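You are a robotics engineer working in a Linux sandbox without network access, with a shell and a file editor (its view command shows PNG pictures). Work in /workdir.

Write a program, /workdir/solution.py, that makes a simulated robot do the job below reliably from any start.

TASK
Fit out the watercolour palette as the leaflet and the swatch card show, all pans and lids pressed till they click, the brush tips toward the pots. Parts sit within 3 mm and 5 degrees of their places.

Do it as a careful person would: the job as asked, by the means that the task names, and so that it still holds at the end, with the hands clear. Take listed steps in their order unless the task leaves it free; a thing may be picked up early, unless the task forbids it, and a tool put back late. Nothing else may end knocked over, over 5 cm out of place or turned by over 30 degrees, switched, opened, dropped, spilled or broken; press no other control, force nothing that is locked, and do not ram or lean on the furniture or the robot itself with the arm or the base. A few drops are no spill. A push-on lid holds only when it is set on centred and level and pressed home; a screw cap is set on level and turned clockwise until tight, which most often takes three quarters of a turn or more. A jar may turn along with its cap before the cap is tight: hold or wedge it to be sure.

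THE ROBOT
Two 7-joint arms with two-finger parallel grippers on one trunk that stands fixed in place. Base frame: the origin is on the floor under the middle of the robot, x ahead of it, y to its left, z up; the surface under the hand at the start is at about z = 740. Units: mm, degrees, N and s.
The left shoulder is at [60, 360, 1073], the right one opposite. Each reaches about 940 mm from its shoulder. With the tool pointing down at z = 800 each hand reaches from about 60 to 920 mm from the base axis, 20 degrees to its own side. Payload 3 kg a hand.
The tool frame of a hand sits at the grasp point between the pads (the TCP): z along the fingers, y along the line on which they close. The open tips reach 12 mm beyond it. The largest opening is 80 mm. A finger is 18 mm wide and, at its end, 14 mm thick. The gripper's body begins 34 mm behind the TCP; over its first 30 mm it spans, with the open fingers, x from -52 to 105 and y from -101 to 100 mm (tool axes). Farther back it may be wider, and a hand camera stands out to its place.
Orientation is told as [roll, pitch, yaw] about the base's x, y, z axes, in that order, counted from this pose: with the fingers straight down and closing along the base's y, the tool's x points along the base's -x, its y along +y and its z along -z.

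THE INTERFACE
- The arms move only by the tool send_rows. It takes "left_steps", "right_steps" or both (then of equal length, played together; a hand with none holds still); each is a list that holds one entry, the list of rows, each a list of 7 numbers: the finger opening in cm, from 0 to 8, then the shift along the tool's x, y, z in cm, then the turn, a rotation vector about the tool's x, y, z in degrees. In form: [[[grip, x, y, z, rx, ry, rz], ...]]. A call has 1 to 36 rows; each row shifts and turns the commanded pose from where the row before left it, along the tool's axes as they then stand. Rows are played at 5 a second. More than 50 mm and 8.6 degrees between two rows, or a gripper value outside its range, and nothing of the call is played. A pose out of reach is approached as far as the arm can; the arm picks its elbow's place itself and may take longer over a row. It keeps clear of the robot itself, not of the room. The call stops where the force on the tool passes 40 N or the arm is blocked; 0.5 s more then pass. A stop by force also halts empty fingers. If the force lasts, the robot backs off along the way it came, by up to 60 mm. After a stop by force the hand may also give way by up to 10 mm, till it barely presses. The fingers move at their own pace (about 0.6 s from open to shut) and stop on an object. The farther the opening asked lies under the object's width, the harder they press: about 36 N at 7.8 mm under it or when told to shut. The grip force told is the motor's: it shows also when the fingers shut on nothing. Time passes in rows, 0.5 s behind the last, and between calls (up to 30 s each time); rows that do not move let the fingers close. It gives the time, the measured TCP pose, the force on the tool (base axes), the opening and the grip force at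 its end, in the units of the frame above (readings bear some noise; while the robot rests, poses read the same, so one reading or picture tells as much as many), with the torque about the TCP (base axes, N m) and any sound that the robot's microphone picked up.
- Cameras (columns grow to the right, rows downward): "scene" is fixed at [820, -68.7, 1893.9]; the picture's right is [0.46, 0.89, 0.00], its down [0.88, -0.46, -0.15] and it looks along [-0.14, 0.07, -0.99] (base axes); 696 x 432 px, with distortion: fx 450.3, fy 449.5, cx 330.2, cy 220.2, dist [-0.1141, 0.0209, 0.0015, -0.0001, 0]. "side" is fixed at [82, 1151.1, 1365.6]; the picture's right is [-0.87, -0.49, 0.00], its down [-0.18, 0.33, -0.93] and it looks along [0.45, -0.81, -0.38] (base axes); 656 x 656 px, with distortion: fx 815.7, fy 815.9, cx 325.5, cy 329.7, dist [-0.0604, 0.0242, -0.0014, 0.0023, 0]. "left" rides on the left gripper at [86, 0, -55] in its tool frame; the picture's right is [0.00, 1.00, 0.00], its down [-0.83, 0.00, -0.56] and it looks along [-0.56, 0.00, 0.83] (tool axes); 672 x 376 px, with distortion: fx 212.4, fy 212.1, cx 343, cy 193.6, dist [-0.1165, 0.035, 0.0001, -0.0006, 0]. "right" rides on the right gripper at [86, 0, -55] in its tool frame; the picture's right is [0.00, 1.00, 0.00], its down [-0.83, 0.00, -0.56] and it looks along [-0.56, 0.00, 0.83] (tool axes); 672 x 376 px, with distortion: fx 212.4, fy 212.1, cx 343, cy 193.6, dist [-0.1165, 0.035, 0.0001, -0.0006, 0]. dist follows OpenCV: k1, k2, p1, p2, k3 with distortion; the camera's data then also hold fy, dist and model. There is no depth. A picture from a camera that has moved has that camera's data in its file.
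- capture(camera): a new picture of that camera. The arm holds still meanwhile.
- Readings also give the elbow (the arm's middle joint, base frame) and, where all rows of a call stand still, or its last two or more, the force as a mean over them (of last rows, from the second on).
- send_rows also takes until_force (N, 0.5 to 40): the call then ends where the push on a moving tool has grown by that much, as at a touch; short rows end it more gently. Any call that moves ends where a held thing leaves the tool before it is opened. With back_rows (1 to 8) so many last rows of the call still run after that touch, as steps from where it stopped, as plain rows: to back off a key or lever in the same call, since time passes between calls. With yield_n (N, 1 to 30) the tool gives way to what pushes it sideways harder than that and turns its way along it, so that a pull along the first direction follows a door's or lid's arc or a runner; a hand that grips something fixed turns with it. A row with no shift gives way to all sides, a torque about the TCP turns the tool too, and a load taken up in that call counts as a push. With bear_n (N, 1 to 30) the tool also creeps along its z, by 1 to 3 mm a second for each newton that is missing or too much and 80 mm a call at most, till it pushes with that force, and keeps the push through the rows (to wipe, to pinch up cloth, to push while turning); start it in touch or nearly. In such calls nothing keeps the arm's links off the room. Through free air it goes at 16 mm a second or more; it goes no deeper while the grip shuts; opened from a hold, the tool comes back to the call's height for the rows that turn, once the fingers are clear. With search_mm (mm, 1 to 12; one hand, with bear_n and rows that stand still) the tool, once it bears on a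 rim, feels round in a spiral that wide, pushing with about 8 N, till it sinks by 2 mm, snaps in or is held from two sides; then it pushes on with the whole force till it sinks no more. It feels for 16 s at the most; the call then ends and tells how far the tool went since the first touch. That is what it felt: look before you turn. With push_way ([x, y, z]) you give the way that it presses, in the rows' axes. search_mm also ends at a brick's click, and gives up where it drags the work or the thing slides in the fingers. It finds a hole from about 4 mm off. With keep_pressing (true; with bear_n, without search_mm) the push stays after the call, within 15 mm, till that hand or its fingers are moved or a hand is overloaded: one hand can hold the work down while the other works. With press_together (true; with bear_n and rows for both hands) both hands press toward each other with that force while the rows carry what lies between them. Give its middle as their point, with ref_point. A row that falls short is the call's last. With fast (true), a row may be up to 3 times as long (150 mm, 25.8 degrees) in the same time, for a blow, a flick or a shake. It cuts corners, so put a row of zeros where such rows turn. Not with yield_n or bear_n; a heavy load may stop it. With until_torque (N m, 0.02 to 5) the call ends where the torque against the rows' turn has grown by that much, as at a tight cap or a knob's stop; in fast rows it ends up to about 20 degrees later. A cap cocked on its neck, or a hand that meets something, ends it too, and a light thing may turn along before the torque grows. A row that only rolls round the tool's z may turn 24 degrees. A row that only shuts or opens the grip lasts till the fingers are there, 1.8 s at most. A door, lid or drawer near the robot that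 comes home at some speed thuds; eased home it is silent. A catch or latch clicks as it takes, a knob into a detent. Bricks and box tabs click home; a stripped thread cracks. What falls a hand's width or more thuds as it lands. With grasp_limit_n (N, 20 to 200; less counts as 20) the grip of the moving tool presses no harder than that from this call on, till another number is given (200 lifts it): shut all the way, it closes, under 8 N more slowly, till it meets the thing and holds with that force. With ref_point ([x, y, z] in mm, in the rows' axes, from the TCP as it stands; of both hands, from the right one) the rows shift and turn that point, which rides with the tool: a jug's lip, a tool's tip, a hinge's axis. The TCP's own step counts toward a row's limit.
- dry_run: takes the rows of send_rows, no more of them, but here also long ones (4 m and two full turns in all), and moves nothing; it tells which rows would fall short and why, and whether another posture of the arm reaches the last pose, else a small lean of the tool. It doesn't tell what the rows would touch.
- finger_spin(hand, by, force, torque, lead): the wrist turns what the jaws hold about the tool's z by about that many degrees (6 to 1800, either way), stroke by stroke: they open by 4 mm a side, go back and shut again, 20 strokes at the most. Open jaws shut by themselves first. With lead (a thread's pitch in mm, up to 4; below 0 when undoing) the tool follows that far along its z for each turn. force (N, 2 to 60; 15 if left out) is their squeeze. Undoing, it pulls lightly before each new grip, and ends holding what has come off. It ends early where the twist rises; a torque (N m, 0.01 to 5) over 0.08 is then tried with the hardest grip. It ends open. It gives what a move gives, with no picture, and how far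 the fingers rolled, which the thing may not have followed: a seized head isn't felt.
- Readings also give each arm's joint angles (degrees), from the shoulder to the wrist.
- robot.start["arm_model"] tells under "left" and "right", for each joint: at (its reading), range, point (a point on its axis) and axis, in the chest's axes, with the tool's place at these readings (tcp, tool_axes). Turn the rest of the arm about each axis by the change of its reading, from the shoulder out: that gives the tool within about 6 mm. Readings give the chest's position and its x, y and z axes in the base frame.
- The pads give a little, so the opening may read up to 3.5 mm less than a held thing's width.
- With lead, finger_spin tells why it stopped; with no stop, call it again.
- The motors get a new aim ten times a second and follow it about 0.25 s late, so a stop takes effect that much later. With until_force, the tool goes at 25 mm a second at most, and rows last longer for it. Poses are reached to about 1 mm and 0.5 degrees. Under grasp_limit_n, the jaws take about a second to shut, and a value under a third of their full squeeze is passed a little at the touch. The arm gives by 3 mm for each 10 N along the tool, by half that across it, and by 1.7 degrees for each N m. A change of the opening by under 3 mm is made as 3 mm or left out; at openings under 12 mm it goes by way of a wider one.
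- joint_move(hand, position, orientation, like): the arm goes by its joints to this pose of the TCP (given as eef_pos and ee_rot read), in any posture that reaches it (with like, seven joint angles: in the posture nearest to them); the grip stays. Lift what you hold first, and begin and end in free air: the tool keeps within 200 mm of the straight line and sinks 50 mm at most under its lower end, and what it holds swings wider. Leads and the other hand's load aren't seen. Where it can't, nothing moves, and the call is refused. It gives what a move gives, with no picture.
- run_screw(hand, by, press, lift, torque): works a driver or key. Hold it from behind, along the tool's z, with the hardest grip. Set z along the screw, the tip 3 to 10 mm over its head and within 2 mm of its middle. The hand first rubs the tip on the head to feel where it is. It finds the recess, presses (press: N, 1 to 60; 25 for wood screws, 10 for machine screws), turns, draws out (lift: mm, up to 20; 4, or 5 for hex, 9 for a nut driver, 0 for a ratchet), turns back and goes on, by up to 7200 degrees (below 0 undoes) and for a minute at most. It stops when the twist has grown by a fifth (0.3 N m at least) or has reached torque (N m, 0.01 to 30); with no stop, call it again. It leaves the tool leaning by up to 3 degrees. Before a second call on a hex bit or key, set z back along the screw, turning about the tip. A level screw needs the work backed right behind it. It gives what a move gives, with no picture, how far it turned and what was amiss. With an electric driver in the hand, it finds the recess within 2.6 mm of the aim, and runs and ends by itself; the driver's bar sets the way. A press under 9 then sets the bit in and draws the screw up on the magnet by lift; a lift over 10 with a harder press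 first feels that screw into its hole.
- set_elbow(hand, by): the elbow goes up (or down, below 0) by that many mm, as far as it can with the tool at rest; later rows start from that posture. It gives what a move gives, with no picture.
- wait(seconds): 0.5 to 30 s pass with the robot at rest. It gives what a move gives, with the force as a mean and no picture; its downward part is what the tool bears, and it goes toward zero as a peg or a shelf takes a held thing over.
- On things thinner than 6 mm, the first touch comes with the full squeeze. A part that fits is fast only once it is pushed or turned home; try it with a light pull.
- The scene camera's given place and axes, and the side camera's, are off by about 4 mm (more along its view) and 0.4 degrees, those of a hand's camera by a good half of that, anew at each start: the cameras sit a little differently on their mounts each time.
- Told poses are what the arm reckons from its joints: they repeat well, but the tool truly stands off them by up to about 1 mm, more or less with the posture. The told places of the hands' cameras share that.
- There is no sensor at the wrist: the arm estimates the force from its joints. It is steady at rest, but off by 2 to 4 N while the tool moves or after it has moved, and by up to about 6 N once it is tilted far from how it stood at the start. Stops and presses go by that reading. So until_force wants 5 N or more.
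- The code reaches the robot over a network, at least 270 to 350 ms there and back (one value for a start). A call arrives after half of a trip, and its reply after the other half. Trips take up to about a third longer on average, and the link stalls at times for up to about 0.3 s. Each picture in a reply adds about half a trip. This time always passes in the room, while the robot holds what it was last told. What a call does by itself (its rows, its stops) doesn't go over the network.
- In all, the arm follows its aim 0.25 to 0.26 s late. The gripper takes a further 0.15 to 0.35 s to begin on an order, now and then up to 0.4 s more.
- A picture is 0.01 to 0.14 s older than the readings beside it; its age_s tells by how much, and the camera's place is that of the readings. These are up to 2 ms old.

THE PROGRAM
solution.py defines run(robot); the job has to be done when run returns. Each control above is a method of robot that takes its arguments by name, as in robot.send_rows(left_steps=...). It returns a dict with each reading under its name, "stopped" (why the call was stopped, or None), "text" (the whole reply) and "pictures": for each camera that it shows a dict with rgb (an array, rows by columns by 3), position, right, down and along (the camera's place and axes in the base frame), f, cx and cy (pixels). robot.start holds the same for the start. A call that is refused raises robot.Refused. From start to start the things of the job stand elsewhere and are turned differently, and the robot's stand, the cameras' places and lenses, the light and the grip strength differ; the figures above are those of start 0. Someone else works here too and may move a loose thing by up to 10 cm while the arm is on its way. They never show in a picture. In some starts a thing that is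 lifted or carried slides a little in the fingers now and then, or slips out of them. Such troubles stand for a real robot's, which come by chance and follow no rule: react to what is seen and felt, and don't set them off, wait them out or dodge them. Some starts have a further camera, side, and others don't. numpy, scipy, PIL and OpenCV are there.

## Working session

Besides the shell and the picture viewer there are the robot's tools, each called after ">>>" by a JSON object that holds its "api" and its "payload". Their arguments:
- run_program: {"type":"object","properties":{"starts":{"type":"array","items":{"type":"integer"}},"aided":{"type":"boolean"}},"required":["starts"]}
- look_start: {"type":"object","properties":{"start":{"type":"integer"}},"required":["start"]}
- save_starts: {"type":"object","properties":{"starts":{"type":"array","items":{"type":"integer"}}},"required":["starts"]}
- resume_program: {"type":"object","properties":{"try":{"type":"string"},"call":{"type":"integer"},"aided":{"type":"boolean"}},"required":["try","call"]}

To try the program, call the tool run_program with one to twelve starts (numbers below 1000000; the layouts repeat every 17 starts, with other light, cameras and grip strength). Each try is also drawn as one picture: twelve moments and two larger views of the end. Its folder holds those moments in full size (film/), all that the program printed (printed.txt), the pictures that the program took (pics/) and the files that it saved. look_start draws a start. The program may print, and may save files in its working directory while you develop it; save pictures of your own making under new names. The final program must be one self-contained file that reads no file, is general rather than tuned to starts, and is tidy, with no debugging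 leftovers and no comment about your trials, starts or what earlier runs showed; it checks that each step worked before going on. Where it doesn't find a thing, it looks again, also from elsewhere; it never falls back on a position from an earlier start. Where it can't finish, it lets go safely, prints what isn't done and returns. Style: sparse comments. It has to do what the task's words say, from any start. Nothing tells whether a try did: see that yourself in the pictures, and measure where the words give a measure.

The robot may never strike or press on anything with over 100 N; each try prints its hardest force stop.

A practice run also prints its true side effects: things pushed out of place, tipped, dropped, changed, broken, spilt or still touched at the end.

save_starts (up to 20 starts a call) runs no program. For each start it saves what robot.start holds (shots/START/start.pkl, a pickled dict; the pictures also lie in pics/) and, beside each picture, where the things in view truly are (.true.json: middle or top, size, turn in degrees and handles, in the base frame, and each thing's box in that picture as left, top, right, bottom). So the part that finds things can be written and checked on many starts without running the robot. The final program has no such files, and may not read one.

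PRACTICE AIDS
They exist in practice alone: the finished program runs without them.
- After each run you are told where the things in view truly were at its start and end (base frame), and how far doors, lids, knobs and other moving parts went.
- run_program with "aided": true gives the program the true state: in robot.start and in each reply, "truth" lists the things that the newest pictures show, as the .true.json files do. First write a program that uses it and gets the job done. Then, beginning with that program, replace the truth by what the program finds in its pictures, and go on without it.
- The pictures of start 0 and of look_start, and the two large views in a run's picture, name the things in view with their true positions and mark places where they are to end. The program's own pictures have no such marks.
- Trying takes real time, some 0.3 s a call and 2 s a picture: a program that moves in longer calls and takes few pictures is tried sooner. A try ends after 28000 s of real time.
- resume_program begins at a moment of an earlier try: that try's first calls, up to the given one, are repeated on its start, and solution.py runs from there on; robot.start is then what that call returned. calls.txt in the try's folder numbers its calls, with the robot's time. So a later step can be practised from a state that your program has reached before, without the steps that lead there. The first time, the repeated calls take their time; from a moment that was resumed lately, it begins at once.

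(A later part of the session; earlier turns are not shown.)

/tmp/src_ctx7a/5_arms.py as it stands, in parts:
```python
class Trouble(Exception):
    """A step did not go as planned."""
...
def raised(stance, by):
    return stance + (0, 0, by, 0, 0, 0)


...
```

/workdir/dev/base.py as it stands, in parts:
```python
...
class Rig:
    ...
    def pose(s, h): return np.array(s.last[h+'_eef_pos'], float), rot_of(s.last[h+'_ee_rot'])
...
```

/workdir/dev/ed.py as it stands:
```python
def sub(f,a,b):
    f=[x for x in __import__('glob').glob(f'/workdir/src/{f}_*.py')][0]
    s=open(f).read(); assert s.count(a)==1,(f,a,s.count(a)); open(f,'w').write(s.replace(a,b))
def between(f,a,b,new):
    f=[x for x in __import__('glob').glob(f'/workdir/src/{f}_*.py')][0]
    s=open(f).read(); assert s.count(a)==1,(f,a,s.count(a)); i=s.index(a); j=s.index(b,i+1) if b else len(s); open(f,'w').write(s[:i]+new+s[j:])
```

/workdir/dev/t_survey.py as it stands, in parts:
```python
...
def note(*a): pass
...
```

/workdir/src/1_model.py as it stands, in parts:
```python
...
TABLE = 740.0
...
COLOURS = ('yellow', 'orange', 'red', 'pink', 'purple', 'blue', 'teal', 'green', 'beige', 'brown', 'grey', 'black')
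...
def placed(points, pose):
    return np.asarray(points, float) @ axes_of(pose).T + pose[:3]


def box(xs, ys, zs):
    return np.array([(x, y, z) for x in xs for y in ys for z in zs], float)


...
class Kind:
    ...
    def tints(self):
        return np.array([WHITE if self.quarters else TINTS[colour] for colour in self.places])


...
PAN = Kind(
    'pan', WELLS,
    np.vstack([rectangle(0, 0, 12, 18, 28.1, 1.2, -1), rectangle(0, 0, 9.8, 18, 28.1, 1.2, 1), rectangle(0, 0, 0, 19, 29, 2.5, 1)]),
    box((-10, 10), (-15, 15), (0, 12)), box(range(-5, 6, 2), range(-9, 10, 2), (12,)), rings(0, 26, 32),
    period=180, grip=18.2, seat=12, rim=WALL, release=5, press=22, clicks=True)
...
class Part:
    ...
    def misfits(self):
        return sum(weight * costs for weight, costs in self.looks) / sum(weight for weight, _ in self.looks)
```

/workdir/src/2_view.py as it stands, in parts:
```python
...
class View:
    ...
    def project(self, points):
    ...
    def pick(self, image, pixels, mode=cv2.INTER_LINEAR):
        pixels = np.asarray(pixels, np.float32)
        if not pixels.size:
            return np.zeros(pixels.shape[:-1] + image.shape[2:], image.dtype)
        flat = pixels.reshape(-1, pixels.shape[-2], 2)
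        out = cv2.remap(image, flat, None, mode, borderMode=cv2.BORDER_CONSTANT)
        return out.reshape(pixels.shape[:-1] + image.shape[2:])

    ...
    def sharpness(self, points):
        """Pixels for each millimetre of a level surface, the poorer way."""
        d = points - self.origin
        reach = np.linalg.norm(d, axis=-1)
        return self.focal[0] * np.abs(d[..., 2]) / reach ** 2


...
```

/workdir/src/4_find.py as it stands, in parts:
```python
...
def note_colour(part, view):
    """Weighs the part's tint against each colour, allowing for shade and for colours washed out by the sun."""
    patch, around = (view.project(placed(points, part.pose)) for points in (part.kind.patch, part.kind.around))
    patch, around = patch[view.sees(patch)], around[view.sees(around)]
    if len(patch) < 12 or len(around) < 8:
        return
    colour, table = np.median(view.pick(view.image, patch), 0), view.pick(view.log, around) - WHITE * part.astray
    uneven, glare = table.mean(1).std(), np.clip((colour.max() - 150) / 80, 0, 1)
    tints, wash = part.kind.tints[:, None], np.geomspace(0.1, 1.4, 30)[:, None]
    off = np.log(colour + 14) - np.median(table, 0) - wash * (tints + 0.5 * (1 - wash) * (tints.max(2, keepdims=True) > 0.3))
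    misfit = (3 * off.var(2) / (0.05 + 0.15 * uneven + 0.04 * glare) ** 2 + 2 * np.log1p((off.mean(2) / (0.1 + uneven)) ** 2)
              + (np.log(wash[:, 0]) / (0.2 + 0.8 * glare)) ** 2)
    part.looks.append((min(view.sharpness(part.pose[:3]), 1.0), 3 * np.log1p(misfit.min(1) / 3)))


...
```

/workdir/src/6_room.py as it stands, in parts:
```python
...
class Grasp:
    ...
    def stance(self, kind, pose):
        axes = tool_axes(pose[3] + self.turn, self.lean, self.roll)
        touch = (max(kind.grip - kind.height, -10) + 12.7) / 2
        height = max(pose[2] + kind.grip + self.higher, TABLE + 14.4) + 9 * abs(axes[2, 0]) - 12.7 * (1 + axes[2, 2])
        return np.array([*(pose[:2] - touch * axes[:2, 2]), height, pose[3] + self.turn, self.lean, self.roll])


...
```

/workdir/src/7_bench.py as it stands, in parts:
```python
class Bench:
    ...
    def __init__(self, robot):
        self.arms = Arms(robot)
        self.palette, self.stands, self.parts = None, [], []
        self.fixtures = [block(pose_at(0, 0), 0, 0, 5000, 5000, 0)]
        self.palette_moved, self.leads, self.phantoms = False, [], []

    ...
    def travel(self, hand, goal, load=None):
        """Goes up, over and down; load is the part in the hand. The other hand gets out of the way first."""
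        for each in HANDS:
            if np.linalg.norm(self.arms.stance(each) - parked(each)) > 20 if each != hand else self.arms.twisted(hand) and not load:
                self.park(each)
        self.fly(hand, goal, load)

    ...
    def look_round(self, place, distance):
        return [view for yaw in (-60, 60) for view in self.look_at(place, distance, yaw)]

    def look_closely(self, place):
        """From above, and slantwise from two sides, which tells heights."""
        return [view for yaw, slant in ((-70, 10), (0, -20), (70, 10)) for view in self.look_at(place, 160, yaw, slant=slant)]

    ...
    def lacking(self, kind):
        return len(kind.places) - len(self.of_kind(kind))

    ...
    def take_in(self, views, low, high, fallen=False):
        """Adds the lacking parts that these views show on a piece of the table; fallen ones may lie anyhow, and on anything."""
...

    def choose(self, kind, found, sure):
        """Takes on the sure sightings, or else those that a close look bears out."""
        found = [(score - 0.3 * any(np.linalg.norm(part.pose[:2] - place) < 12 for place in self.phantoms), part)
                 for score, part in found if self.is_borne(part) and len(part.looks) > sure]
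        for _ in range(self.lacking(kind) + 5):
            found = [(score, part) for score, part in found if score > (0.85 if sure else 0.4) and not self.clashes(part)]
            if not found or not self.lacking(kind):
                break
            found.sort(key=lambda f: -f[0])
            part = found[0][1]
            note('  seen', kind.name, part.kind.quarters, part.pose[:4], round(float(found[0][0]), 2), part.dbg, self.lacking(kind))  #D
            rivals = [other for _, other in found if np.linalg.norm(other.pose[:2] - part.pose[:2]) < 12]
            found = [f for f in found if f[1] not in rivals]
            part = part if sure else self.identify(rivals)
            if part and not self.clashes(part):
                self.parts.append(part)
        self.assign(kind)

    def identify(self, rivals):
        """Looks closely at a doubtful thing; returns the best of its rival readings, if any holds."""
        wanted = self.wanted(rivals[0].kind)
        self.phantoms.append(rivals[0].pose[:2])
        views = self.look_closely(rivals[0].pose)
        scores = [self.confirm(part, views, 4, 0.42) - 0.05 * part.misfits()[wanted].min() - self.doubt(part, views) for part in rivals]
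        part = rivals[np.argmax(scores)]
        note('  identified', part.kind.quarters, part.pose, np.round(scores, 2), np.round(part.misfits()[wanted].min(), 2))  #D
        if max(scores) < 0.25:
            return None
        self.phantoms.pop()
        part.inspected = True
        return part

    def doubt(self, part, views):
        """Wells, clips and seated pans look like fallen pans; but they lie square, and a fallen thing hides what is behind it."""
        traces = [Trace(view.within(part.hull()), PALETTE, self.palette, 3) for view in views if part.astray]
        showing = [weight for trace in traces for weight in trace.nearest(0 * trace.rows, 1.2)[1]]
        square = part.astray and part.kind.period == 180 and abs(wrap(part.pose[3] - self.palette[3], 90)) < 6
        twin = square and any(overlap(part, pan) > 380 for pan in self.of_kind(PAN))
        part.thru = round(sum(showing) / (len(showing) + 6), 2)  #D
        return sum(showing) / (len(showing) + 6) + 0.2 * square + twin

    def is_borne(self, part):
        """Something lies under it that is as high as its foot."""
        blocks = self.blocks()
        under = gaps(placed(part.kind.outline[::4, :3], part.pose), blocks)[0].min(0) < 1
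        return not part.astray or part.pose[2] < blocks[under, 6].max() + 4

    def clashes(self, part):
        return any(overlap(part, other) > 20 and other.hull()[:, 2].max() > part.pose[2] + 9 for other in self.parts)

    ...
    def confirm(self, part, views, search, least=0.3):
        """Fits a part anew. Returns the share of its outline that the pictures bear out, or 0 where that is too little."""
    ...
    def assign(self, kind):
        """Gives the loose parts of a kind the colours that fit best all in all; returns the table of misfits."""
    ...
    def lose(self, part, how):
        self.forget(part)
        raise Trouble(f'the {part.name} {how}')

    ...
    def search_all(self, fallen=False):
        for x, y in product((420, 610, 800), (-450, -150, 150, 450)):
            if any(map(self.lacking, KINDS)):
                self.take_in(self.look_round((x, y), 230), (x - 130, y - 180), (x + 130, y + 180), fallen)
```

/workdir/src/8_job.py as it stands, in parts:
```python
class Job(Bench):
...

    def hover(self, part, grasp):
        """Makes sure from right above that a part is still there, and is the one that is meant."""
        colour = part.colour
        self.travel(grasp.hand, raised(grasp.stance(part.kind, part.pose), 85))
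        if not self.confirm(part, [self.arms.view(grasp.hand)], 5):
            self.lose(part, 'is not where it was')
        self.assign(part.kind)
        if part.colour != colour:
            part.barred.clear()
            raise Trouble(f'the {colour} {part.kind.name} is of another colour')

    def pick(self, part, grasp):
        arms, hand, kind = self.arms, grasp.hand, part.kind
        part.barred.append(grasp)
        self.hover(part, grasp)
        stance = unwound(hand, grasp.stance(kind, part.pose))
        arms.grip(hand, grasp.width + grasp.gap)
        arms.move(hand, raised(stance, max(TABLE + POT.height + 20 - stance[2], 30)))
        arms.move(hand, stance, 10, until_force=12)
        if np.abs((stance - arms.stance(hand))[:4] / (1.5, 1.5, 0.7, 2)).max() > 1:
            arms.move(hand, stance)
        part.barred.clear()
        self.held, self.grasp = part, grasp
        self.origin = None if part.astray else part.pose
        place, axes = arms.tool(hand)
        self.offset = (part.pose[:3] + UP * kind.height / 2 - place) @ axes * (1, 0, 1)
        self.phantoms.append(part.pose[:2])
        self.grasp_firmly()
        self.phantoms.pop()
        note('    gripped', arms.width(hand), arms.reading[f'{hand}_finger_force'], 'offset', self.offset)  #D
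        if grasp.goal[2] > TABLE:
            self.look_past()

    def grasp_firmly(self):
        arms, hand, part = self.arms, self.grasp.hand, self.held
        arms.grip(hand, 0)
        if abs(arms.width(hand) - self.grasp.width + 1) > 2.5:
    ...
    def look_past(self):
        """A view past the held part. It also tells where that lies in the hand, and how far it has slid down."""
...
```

```bash
cd /workdir; cat > /tmp/e4.py <<'E'
exec(open('/workdir/dev/ed.py').read())
sub(4,"""    part.looks.append((min(view.sharpness(part.pose[:3]), 1.0), 3 * np.log1p(misfit.min(1) / 3)))
""",'''    part.looks.append((min(view.sharpness(part.pose[:3]), 1.0) * (1 - 0.7 * glare), 3 * np.log1p(misfit.min(1) / 3)))


def note_hue(pan, view):
    """The hand shades a held pan, so that its most vivid pixels show a hue that the sun may have hidden."""
    points = np.vstack([PAN.patch, box((-9, 9), range(-9, 10, 2), range(7, 13))])
    pixels = view.pick(view.log, view.project(placed(points, pan.pose))) - np.median(view.log[::8, ::8], (0, 1))
    vivid = np.median(pixels[np.argsort(-pixels.var(1))[:len(pixels) // 6]], 0)
    wash = np.geomspace(0.4, 1.3, 12)[:, None]
    misfit = 3 * (vivid - wash * PAN.tints[:, None]).var(2) / 0.11 ** 2 + (np.log(wash[:, 0] / 0.9) / 0.3) ** 2
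    pan.looks.append((1.2, 3 * np.log1p(misfit.min(1) / 3)))
    note('    hue', pan.colour, COLOURS[misfit.min(1).argmin()], vivid)  #D
''')
between(8,"    def hover(self, part, grasp):","    def pick(self, part, grasp):",'''    def check_colour(self, part):
        colour = part.colour
        self.assign(part.kind)
        if part.colour != colour:
            part.barred.clear()
            raise Trouble(f'the {colour} {part.kind.name} is of another colour')

    def hover(self, part, grasp):
        """Makes sure from right above that a part is still there, and is the one that is meant."""
        self.travel(grasp.hand, raised(grasp.stance(part.kind, part.pose), 85))
        if not self.confirm(part, [self.arms.view(grasp.hand)], 5, 0.25):
            self.lose(part, 'is not where it was')
        self.check_colour(part)

''')
sub(8,"""        if grasp.goal[2] > TABLE:
            self.look_past()
""","""        if grasp.goal[2] > TABLE:
            view = self.look_past()
            if kind is PAN:
                note_hue(part, view)
                self.check_colour(part)
""")
between(7,"    def choose(self, kind, found, sure):","    def doubt(self, part, views):",'''    def choose(self, kind, found, sure):
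        """Takes on the sure sightings, or else those that a close look bears out."""
        found = [(score - 0.3 * any(np.linalg.norm(part.pose[:2] - place) < 12 for place in self.phantoms), part)
                 for score, part in found if self.is_borne(part) and (len(part.looks) > 1 or not sure)]
        for _ in range(self.lacking(kind) + 5):
            found = [(score, part) for score, part in found if score > (0.85 if sure else 0.4) and not self.clashes(part)]
            if not found or not self.lacking(kind):
                break
            found.sort(key=lambda f: -f[0])
            part = found[0][1]
            note('  seen', kind.name, part.kind.quarters, part.pose[:4], round(float(found[0][0]), 2), part.dbg, self.lacking(kind))  #D
            rivals = [other for _, other in found if np.linalg.norm(other.pose[:2] - part.pose[:2]) < 12]
            found = [f for f in found if f[1] not in rivals]
            part = part if sure else self.identify(rivals)
            if part and not self.clashes(part):
                self.parts.append(part)
        self.assign(kind)

    def identify(self, rivals):
        """Looks closely at a doubtful thing; returns the best of its rival readings, if any holds."""
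        wanted = self.wanted(rivals[0].kind)
        self.phantoms.append(rivals[0].pose[:2])
        views = self.look_closely(rivals[0].pose)
        shares = [self.confirm(part, views, 4) for part in rivals]
        scores = [share - 0.05 * part.misfits()[wanted].min() - self.doubt(part, views) for share, part in zip(shares, rivals)]
        best = np.argmax(scores)
        part = rivals[best]
        part.inspected = True
        note('  identified', part.kind.quarters, part.pose, np.round(scores, 2), round(shares[best], 2), np.round(part.misfits()[wanted].min(), 2))  #D
        if scores[best] < 0.25 or shares[best] < 0.45:
            self.reserve.append((scores[best] + shares[best], part))
            return None
        self.phantoms.pop()
        return part

''')
sub(7,"""                self.take_in(self.look_round((x, y), 230), (x - 130, y - 180), (x + 130, y + 180), fallen)""",
'''                self.take_in(self.look_round((x, y), 230), (x - 130, y - 180), (x + 130, y + 180), fallen)
        self.fall_back()

    def fall_back(self):
        """Where nothing better has turned up, the likeliest of the doubtful things is left to the fingers to try."""
        self.reserve.sort(key=lambda entry: -entry[0])
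        for score, part in list(self.reserve):
            if score > 0.4 and self.lacking(part.kind) and not self.clashes(part):
                note('  fell back on', part.kind.name, part.pose, score)  #D
                self.parts.append(part)
        self.reserve = [entry for entry in self.reserve if entry[1] not in self.parts and entry[0] > 0.4]''')
sub(7,"self.palette_moved, self.leads, self.phantoms = False, [], []","self.palette_moved, self.leads, self.phantoms, self.reserve = False, [], [], []")
E
python /tmp/e4.py; grep -h "identified" runs/01[789]_start*/log.txt | wc -l; grep -h -B8 "identified" runs/019_start30/log.txt | grep "confirm\|identified" | awk '/confirm/{if($NF>m){m=$NF}} /identified/{print m, $0; m=0}' | cut -c1-140 | sort -rn | head -24
```

```text
148
0.6   identified 0 [612.8  384.43 740.   152.52   0.     0.  ] [ 0.54 -0.01 -0.05] 1.26
0.51   identified 1 [526.54  64.2  764.     4.73   0.     0.  ] [-1.25 -1.43 -0.4 ] 1.33
0.49   identified 0 [588.33  18.06 761.48  27.49  -4.38   8.05] [-0.33] 5.64
0.47   identified 1 [576.05  74.48 764.    -2.39   0.     0.  ] [-0.39 -1.32] 2.79
0.46   identified 0 [516.02   2.03 762.92  21.45   2.52   6.28] [-0.73 -0.5 ] 9.77
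0.41   identified 2 [491.33  -9.23 764.    23.56   0.     0.  ] [-0.77 -0.9 ] 8.58
0.39   identified 2 [536.98  10.89 764.    23.55   0.     0.  ] [-0.67 -0.84] 4.89
0.39   identified 1 [623.53  41.75 751.    22.16   0.     0.  ] [-0.74 -0.74] 1.7
0.37   identified 2 [536.75  -8.05 764.    24.59   0.     0.  ] [-0.76] 5.93
0.37   identified 2 [481.63  13.72 764.    23.74   0.     0.  ] [-0.66] 2.93
0.36   identified 2 [794.63 279.41 740.    69.91   0.     0.  ] [-0.09 -0.12 -0.15 -0.15 -0.16] 1.71
0.36   identified 1 [544.   125.12 764.   156.33   0.     0.  ] [-0.18] 1.26
0.33   identified 1 [522.17 -19.8  764.    45.69   0.     0.  ] [-0.96 -0.29] 1.79
0.32   identified 2 [549.98  12.77 764.    25.52   0.     0.  ] [-0.69 -0.92] 4.78
0.32   identified 2 [540.23  66.55 764.    24.84   0.     0.  ] [-0.71 -0.8 ] 4.81
0.31   identified 2 [766.15 300.47 754.6  141.47   0.     0.  ] [-0.19 -0.15 -0.18 -0.01] 0.23
0.31   identified 2 [449.17  81.1  764.    45.18   0.     0.  ] [-0.04] 0.64
0.3   identified 2 [824.57 365.65 751.   162.27   0.     0.  ] [-0.16 -0.17 -0.17 -0.   -0.15 -0.16 -0.19 -0.13 -0.16 -0.17 -0.16] 0.09
0.3   identified 1 [518.47 151.93 754.6    0.1    0.     0.  ] [-0.63 -0.59 -0.55] 0.14
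0.28   identified 2 [505.21 -31.01 764.    23.1    0.     0.  ] [-1.03] 9.82
0.28   identified 1 [812.55 379.37 751.    83.64   0.     0.  ] [-0.11 -0.1  -0.17 -0.28 -0.11 -0.11] 2.03
0.28   identified 0 [ 681.29 -354.06  740.    178.01    0.      0.  ] [-0.15] 3.0
0.26   identified 1 [778.78 311.11 764.   159.19   0.     0.  ] [-0.02 -0.03 -0.33] 0.34
0.25   identified 2 [ 681.62 -390.62  740.    175.34    0.      0.  ] [-0.15] 3.08
```

```bash
cd /workdir && wc -l src/*.py && cat build.sh && cat src/1_model.py src/2_view.py
```

```text
  214 src/1_model.py
  141 src/2_view.py
  118 src/3_fit.py
  162 src/4_find.py
  160 src/5_arms.py
  184 src/6_room.py
  314 src/7_bench.py
  334 src/8_job.py
 1627 total
#!/bin/sh
# dev build (with logging) unless "final" is given
cd /workdir
if [ "$1" = final ]; then cat src/[0-9]*.py | grep -v '#D$' > ${2:-solution.py}; else cat src/[0-9]*.py dev/devhead.py > solution.py; fi
python -m py_compile ${2:-solution.py}
"""Fits out the watercolour palette: pans row by row, pots, lids, brushes.

Millimetres and degrees in the base frame. A pose is x, y, z of a thing's foot, its yaw and its tilt about x and y.
The palette's own axes are u (toward the pots) and v (toward the back row).
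"""
from copy import copy
from dataclasses import dataclass, field, replace
from itertools import chain, islice, product

import cv2
import numpy as np
from scipy.optimize import linear_sum_assignment
from scipy.spatial.transform import Rotation

TABLE = 740.0
HANDS = ('left', 'right')
DOWN = np.diag([-1.0, 1.0, -1.0])
UP = np.array([0.0, 0.0, 1.0])
CAMERA = np.array([85.6, 0.0, -54.55])

# The order of the swatch card, as the leaflet lays it out.
COLOURS = ('yellow', 'orange', 'red', 'pink', 'purple', 'blue', 'teal', 'green', 'beige', 'brown', 'grey', 'black')
WELLS = {c: (-116.0 + 27.0 * (i % 6), 52.5 - 54.0 * (i // 6)) for i, c in enumerate(COLOURS)}
RINGS = {'blue': (97.0, 52.4), 'green': (97.0, -7.6)}
CLIPS = {'red': (-37.3, -46.6), 'black': (-37.3, -74.6)}
PLATE, WALL, RING, CLIP = 11.0, 14.6, 18.0, 25.5
STANDS = {'leaflet': (424.0, 301.0), 'card': (244.0, 154.0)}
SLOPE = np.array([np.sin(0.5), 0.0, np.cos(0.5)])
REST = 13.0
OPEN = 10.0
EASED = 4.0
NEAR = 2.1
ROLLING = (-48.0, 30.0)

# Logarithms of red, green and blue, against those of a grey table in the same light.
TINTS = dict(zip(COLOURS, np.array([
    (0.62, 0.47, -0.93), (0.62, 0.0, -0.98), (0.44, -0.72, -0.79), (0.6, -0.04, 0.23), (-0.09, -0.59, 0.13), (-0.7, -0.39, 0.32),
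    (-0.85, 0.12, 0.07), (-0.48, 0.12, -0.73), (0.45, 0.26, -0.11), (-0.08, -0.45, -0.76), (0.02, 0.02, 0.04), (-0.69, -0.73, -0.77)])))
WHITE = np.array([0.6, 0.57, 0.54])


def turn(yaw):
    c, s = np.cos(np.radians(yaw)), np.sin(np.radians(yaw))
    return np.array([[c, -s, 0.0], [s, c, 0.0], [0.0, 0.0, 1.0]])


def rotation(vector):
    return cv2.Rodrigues(np.radians(np.asarray(vector, float)))[0]


def tool_axes(yaw, lean, roll):
    """Lean tips the fingers away from the camera's side, about the line on which they close; roll tips that line."""
    return turn(yaw) @ rotation([0, -lean, 0]) @ rotation([roll, 0, 0]) @ DOWN


def turn_between(axes, other):
    return Rotation.from_matrix(axes.T @ other).as_rotvec(degrees=True)


def wrap(angle, period=360.0):
    return (angle + period / 2) % period - period / 2


def pose_at(x, y, z=TABLE, yaw=0.0):
    return np.array([x, y, z, yaw, 0.0, 0.0])


def axes_of(pose):
    return rotation([pose[4], pose[5], 0]) @ turn(pose[3])


def placed(points, pose):
    return np.asarray(points, float) @ axes_of(pose).T + pose[:3]


def box(xs, ys, zs):
    return np.array([(x, y, z) for x in xs for y in ys for z in zs], float)


def edge(start, end, spacing, facing=0, bright=0):
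    """Rows of an outline: point, tangent, the side from which it shows (1 outer, -1 inner), its brighter side (1 inner)."""
    start, end = np.array(start, float), np.array(end, float)
    length = np.linalg.norm(end - start)
    way = (end - start) / length
    along = np.linspace(0.07 * length, 0.93 * length, max(2, round(length / spacing)))
    return np.array([(*(start + way * t), *way, facing, bright) for t in along])


def polygon(corners, spacing, facing=0, bright=0):
    return np.vstack([edge(corners[i - 1], corners[i], spacing, facing, bright) for i in range(len(corners))])


def rectangle(x, y, z, width, length, spacing, facing=0, bright=0):
    return polygon([(x + i * width / 2, y + j * length / 2, z) for i, j in ((-1, -1), (1, -1), (1, 1), (-1, 1))], spacing, facing, bright)


def circle(x, y, z, radius, count, facing=0, bright=0):
    angles = np.arange(count) * 2 * np.pi / count
    return np.array([(x + radius * c, y + radius * s, z, -s, c, 0, facing, bright) for c, s in zip(np.cos(angles), np.sin(angles))])


def palette_outline():
    rows = [rectangle(0, 0, PLATE, 285, 180, 3, 0, 1)]
    for v in (52.5, -1.5):
        rows += [rectangle(-48.5, v, WALL, 165.3, 37.4, 4, -1, -1), rectangle(-48.5, v, PLATE, 165.3, 37.4, 4, 1, -1)]
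    for u, v in WELLS.values():
        rows += [rectangle(u, v, WALL, 21.1, 31.2, 4, 1, 1), rectangle(u, v, PLATE, 21.1, 31.2, 4, -1, 1)]
    for u, v in RINGS.values():
        rows += [circle(u, v, RING, 24, 40, -1, -1), circle(u, v, PLATE, 24, 40, 1, -1),
                 circle(u, v, RING, 20.6, 40, 1, 1), circle(u, v, PLATE, 20.6, 40, -1, 1)]
    return np.vstack(rows)


def brush_outline():
    """About the point midway between its two supports, with the tip toward x."""
    rows = []
    for s in (-1, 1):
        side = [(-70.5, 2.7 * s, 5), (-55, 5 * s, 5), (53, 5 * s, 5), (78, 4.3 * s, 5), (88, 4.8 * s, 5), (106, 0.5 * s, 5)]
        rows += [edge(a, b, 3) for a, b in zip(side, side[1:])]
    rows += [edge((x, -half, z), (x, half, z), 0.4) for x, half, z in ((-70.7, 2, 5), (53.8, 3, 9.6), (78.7, 2.5, 9))]
    return np.vstack(rows)


def stand_corners(width, length):
    return np.array([(0, side * width / 2, 2) + SLOPE * up * length for side, up in ((1, 0), (-1, 0), (-1, 1), (1, 1))])


@dataclass(eq=False)
class Kind:
    name: str
    places: dict
    outline: np.ndarray
    body: np.ndarray      # corners of its hull
    patch: np.ndarray     # points that show its colour
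    around: np.ndarray    # points of the table beside it
    period: float         # it looks the same when turned by this much
    grip: float           # the TCP's height over its foot
    seat: float           # its foot's height over the table, in its place
    rim: float            # the height of the rim that it is lowered into
    release: float        # how far the fingers may open there
    press: float
    clicks: bool
    quarters: int = 0     # the quarter turns by which it has tumbled

    @property
    def height(self):
        return self.body[:, 2].max()

    @property
    def tints(self):
        return np.array([WHITE if self.quarters else TINTS[colour] for colour in self.places])


def rings(z, *radii):
    return np.vstack([circle(0, 0, z, radius, 24)[:, :3] for radius in radii])


# From afar the metal walls show dark against the plate; close up, glare and shadows leave only their top edges to go by.
PALETTE = palette_outline()
RIMS = np.vstack([rectangle(0, 0, PLATE, 285, 180, 2, 0, 1), PALETTE[PALETTE[:, 2] > PLATE] * (1, 1, 1, 1, 1, 1, 0, 0)])
PAN = Kind(
    'pan', WELLS,
    np.vstack([rectangle(0, 0, 12, 18, 28.1, 1.2, -1), rectangle(0, 0, 9.8, 18, 28.1, 1.2, 1), rectangle(0, 0, 0, 19, 29, 2.5, 1)]),
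    box((-10, 10), (-15, 15), (0, 12)), box(range(-5, 6, 2), range(-9, 10, 2), (12,)), rings(0, 26, 32),
    period=180, grip=18.2, seat=12, rim=WALL, release=5, press=22, clicks=True)
POT = Kind(
    'pot', RINGS,
    np.vstack([circle(0, 0, 38.2, 20, 80, -1), circle(0, 0, 38.2, 18.2, 80, 1), circle(0, 0, 0, 19.6, 30, 1)]),
    np.vstack([rings(0, 20), rings(38, 20)]), rings(30, 12, 17), rings(0, 45, 52),
    period=15, grip=28, seat=11, rim=RING, release=10, press=10, clicks=False)
LID = Kind(
    'lid', RINGS,
    np.vstack([circle(0, 0, 12.5, 22.3, 90), circle(0, 0, 0, 21.7, 50, 1)]),
    np.vstack([rings(0, 22.3), rings(12.5, 22.3)]), rings(12.5, 8, 15), rings(0, 34, 40),
    period=15, grip=15, seat=39.5, rim=49.2, release=9, press=20, clicks=True)
BRUSH = Kind(
    'brush', CLIPS, brush_outline(),
    box((-70.7, 107.5), (-5, 5), (0, 10)), box(range(-55, 50, 5), (-2, 2), (9,)), box(range(70, 125, 5), (-16, 16), (-REST,)),
    period=360, grip=13, seat=18, rim=CLIP, release=4, press=10, clicks=False)
KINDS = (PAN, POT, LID, BRUSH)
PAN_ON_SIDE = replace(
    PAN, outline=np.vstack([rectangle(0, 0, 20, 11.5, 29.6, 1.2), rectangle(0, 0, 0, 11.5, 29.6, 2.5, 1)]),
    body=box((-6, 6), (-15, 15), (0, 20)), patch=box((-2, 0, 2), range(-9, 10, 2), (20,)), grip=22, quarters=1)
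PAN_FACE_DOWN = replace(
    PAN, outline=np.vstack([rectangle(0, 0, 12, 19.6, 29.6, 1.2), rectangle(0, 0, 1.5, 20, 30, 2.5, 1)]), quarters=2)


@dataclass(eq=False)
class Part:
    kind: Kind
    pose: np.ndarray
    colour: str = None
    looks: list = field(default_factory=list)    # for each picture: its weight, and how badly each colour fits
    barred: list = field(default_factory=list)   # grasps that have failed where it lies
    misses: list = field(default_factory=list)   # the hands and yaws with which it has not gone in
    inspected: bool = False
    done: bool = False

    @property
    def name(self):
        return f'{self.colour} {self.kind.name}'

    @property
    def astray(self):
        """It lies on top of something, and need not lie level."""
        return self.pose[2] not in (TABLE, TABLE + REST)

    def hull(self):
        return placed(self.kind.body, self.pose)

    def misfits(self):
        return sum(weight * costs for weight, costs in self.looks) / sum(weight for weight, _ in self.looks)


def finger_hulls(opening):
    hulls = [box((-50, 32), (-105, 105), (-60, -37))]
    for s in (-1, 1):
        y = s * opening / 2
        hulls.append(box((-10, 10), (y - s, y + 15 * s), (-6, 13.5)))
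        hulls.append(np.vstack([box((-10, 10), (y + 6 * s, y + 16 * s), (0,)), box((-12, 12), (y + 10 * s, y + 28 * s), (-22,))]))
        hulls.append(box((-12, 12), (y + 4 * s, y + 28 * s), (-45, -22)))
    return hulls


def glare_gain(level):
    """Cameras flatten the contrast of what is nearly white; this makes up for it."""
    return np.maximum((level + 30) / (440 - 1.55 * level), 1)


class View:
    """A picture with its camera; mount is a shift and a turn in the camera's axes, and a shift of the whole arm."""

    def __init__(self, picture, mount, hand=None, tool=None, opening=80.0):
        self.rgb = np.asarray(picture['rgb'])[..., :3]
        self.image = cv2.GaussianBlur(self.rgb.astype(np.float32), (0, 0), 0.5)
        self.log = np.log(self.image + 14)
        self.focal = np.array([picture['f'], picture.get('fy', picture['f'])])
        self.centre = np.array([picture['cx'], picture['cy']])
        self.dist = np.asarray(picture.get('dist', np.zeros(5)), float)
        left, _, right = np.linalg.svd(np.array([picture['right'], picture['down'], picture['along']]).T)
        self.told = np.asarray(picture['position'], float), left @ right
        self.hand = hand
        self.call = picture.get('call')  #D
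        self.remount(mount)
        self.free = np.zeros(self.rgb.shape[:2], np.uint8)
        self.free[2:-2, 2:-2] = 1
        if tool is not None:
            for hull in finger_hulls(opening):
                self.cover(hull @ tool[1].T + tool[0], 3)

    def remount(self, mount):
        origin, axes = self.told
        self.origin, self.axes = origin + axes @ mount[:3] + mount[6:], axes @ rotation(mount[3:6])

    def project(self, points):
        d = (points - self.origin) @ self.axes
        depth = np.maximum(d[..., 2], 0.3 * np.hypot(d[..., 0], d[..., 1]) + 1e-6)
        x, y = d[..., 0] / depth, d[..., 1] / depth
        k1, k2, p1, p2, k3 = self.dist
        r2 = x * x + y * y
        scale = 1 + r2 * (k1 + r2 * (k2 + r2 * k3))
        u = x * scale + 2 * p1 * x * y + p2 * (r2 + 2 * x * x)
        v = y * scale + p1 * (r2 + 2 * y * y) + 2 * p2 * x * y
        return np.stack([u, v], -1) * self.focal + self.centre

    def cover(self, corners, margin=2):
        """Leaves out the pixels behind a convex body."""
        blend = np.linspace(0, 1, 7)[:, None, None, None]
        points = (corners[:, None] * blend + corners[None] * (1 - blend)).reshape(-1, 3)
        points = points[(points - self.origin) @ self.axes[:, 2] > 5]
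        if len(points) > 2:
            outline = cv2.convexHull(np.clip(self.project(points), -3000, 3000).round().astype(np.int32))
            cv2.fillConvexPoly(self.free, outline, 0)
            cv2.polylines(self.free, [outline], True, 0, 2 * margin)

    def without(self, hulls):
        view = copy(self)
        view.free = self.free.copy()
        for hull in hulls:
            view.cover(hull)
        return view

    def within(self, hull):
        view = self.without([hull])
        view.free = cv2.erode(self.free - view.free, np.ones((7, 7), np.uint8))
        return view

    def pick(self, image, pixels, mode=cv2.INTER_LINEAR):
        pixels = np.asarray(pixels, np.float32)
        if not pixels.size:
            return np.zeros(pixels.shape[:-1] + image.shape[2:], image.dtype)
        flat = pixels.reshape(-1, pixels.shape[-2], 2)
        out = cv2.remap(image, flat, None, mode, borderMode=cv2.BORDER_CONSTANT)
        return out.reshape(pixels.shape[:-1] + image.shape[2:])

    def sees(self, pixels):
        return self.pick(self.free, pixels, cv2.INTER_NEAREST) > 0

    def sharpness(self, points):
        """Pixels for each millimetre of a level surface, the poorer way."""
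        d = points - self.origin
        reach = np.linalg.norm(d, axis=-1)
        return self.focal[0] * np.abs(d[..., 2]) / reach ** 2


class Map:
    """Top view, at one height, of a piece of the table: edges (their angle doubled) and colours of several views."""

    def __init__(self, views, low, high, z, step=1.0):
        self.low, self.step = np.array(low[:2], float), step
        xs, ys = (np.arange(low[i], high[i], step, dtype=np.float32) for i in (0, 1))
        self.grid = np.stack([*np.meshgrid(xs, ys, indexing='ij'), np.full((len(xs), len(ys)), z, np.float32)], -1)
        shape = self.grid.shape[:2]
        self.edges, self.colour, self.weight = np.zeros(shape + (2,), np.float32), np.zeros(shape + (3,), np.float32), np.zeros(shape, np.float32)
        for view in views:
            self.add(view)
        self.edges /= self.weight[..., None] + 0.01
        self.colour /= self.weight[..., None] + 1e-6

    def add(self, view):
        coarse = self.grid[::8, ::8]
        rows, columns = np.nonzero(view.sees(view.project(coarse)) & (view.sharpness(coarse) > 0.25))
        if not len(rows):
            return
        part = np.s_[max(0, 8 * rows.min() - 8):8 * rows.max() + 9, max(0, 8 * columns.min() - 8):8 * columns.max() + 9]
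        pixels = view.project(self.grid[part])
        weight = np.clip(view.sharpness(self.grid[part]) - 0.25, 0, 0.7) ** 2 * view.sees(pixels)
        weight = cv2.erode(weight.astype(np.float32), np.ones((3, 3), np.uint8))
        image = cv2.GaussianBlur(view.pick(view.log, pixels), (0, 0), 0.7)
        gx, gy = cv2.Sobel(image, -1, 0, 1) / 8, cv2.Sobel(image, -1, 1, 0) / 8
        edges = np.stack([(gx * gx - gy * gy).mean(2), (2 * gx * gy).mean(2)], -1) * glare_gain(np.exp(image.mean(2)) - 14)[..., None] ** 2
        edges /= np.linalg.norm(edges, axis=2, keepdims=True) + 0.04 ** 2
        self.edges[part] += edges * weight[..., None]
        self.colour[part] += image * weight[..., None]
        self.weight[part] += weight

    def kernel(self, points, values):
        cells = points[:, :2] / self.step
        half = int(np.abs(cells).max()) + 2
        kernel = np.zeros((2 * half + 1, 2 * half + 1), np.float32)
        base = np.floor(cells).astype(int)
        for corner in ((0, 0), (0, 1), (1, 0), (1, 1)):
            share = np.prod(1 - np.abs(cells - base - corner), axis=1)
            np.add.at(kernel, tuple((base + corner + half).T), values * share / len(points))
        return kernel

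    def mean(self, image, points, values=1.0):
        return cv2.filter2D(image, -1, self.kernel(points, values), borderType=cv2.BORDER_CONSTANT)

    def support(self, points, tangents):
        """For each place of an outline, how well the edges run along it."""
        doubled = 2 * np.arctan2(tangents[:, 1], tangents[:, 0])
        return -self.mean(self.edges[..., 0], points, np.cos(doubled)) - self.mean(self.edges[..., 1], points, np.sin(doubled))
```

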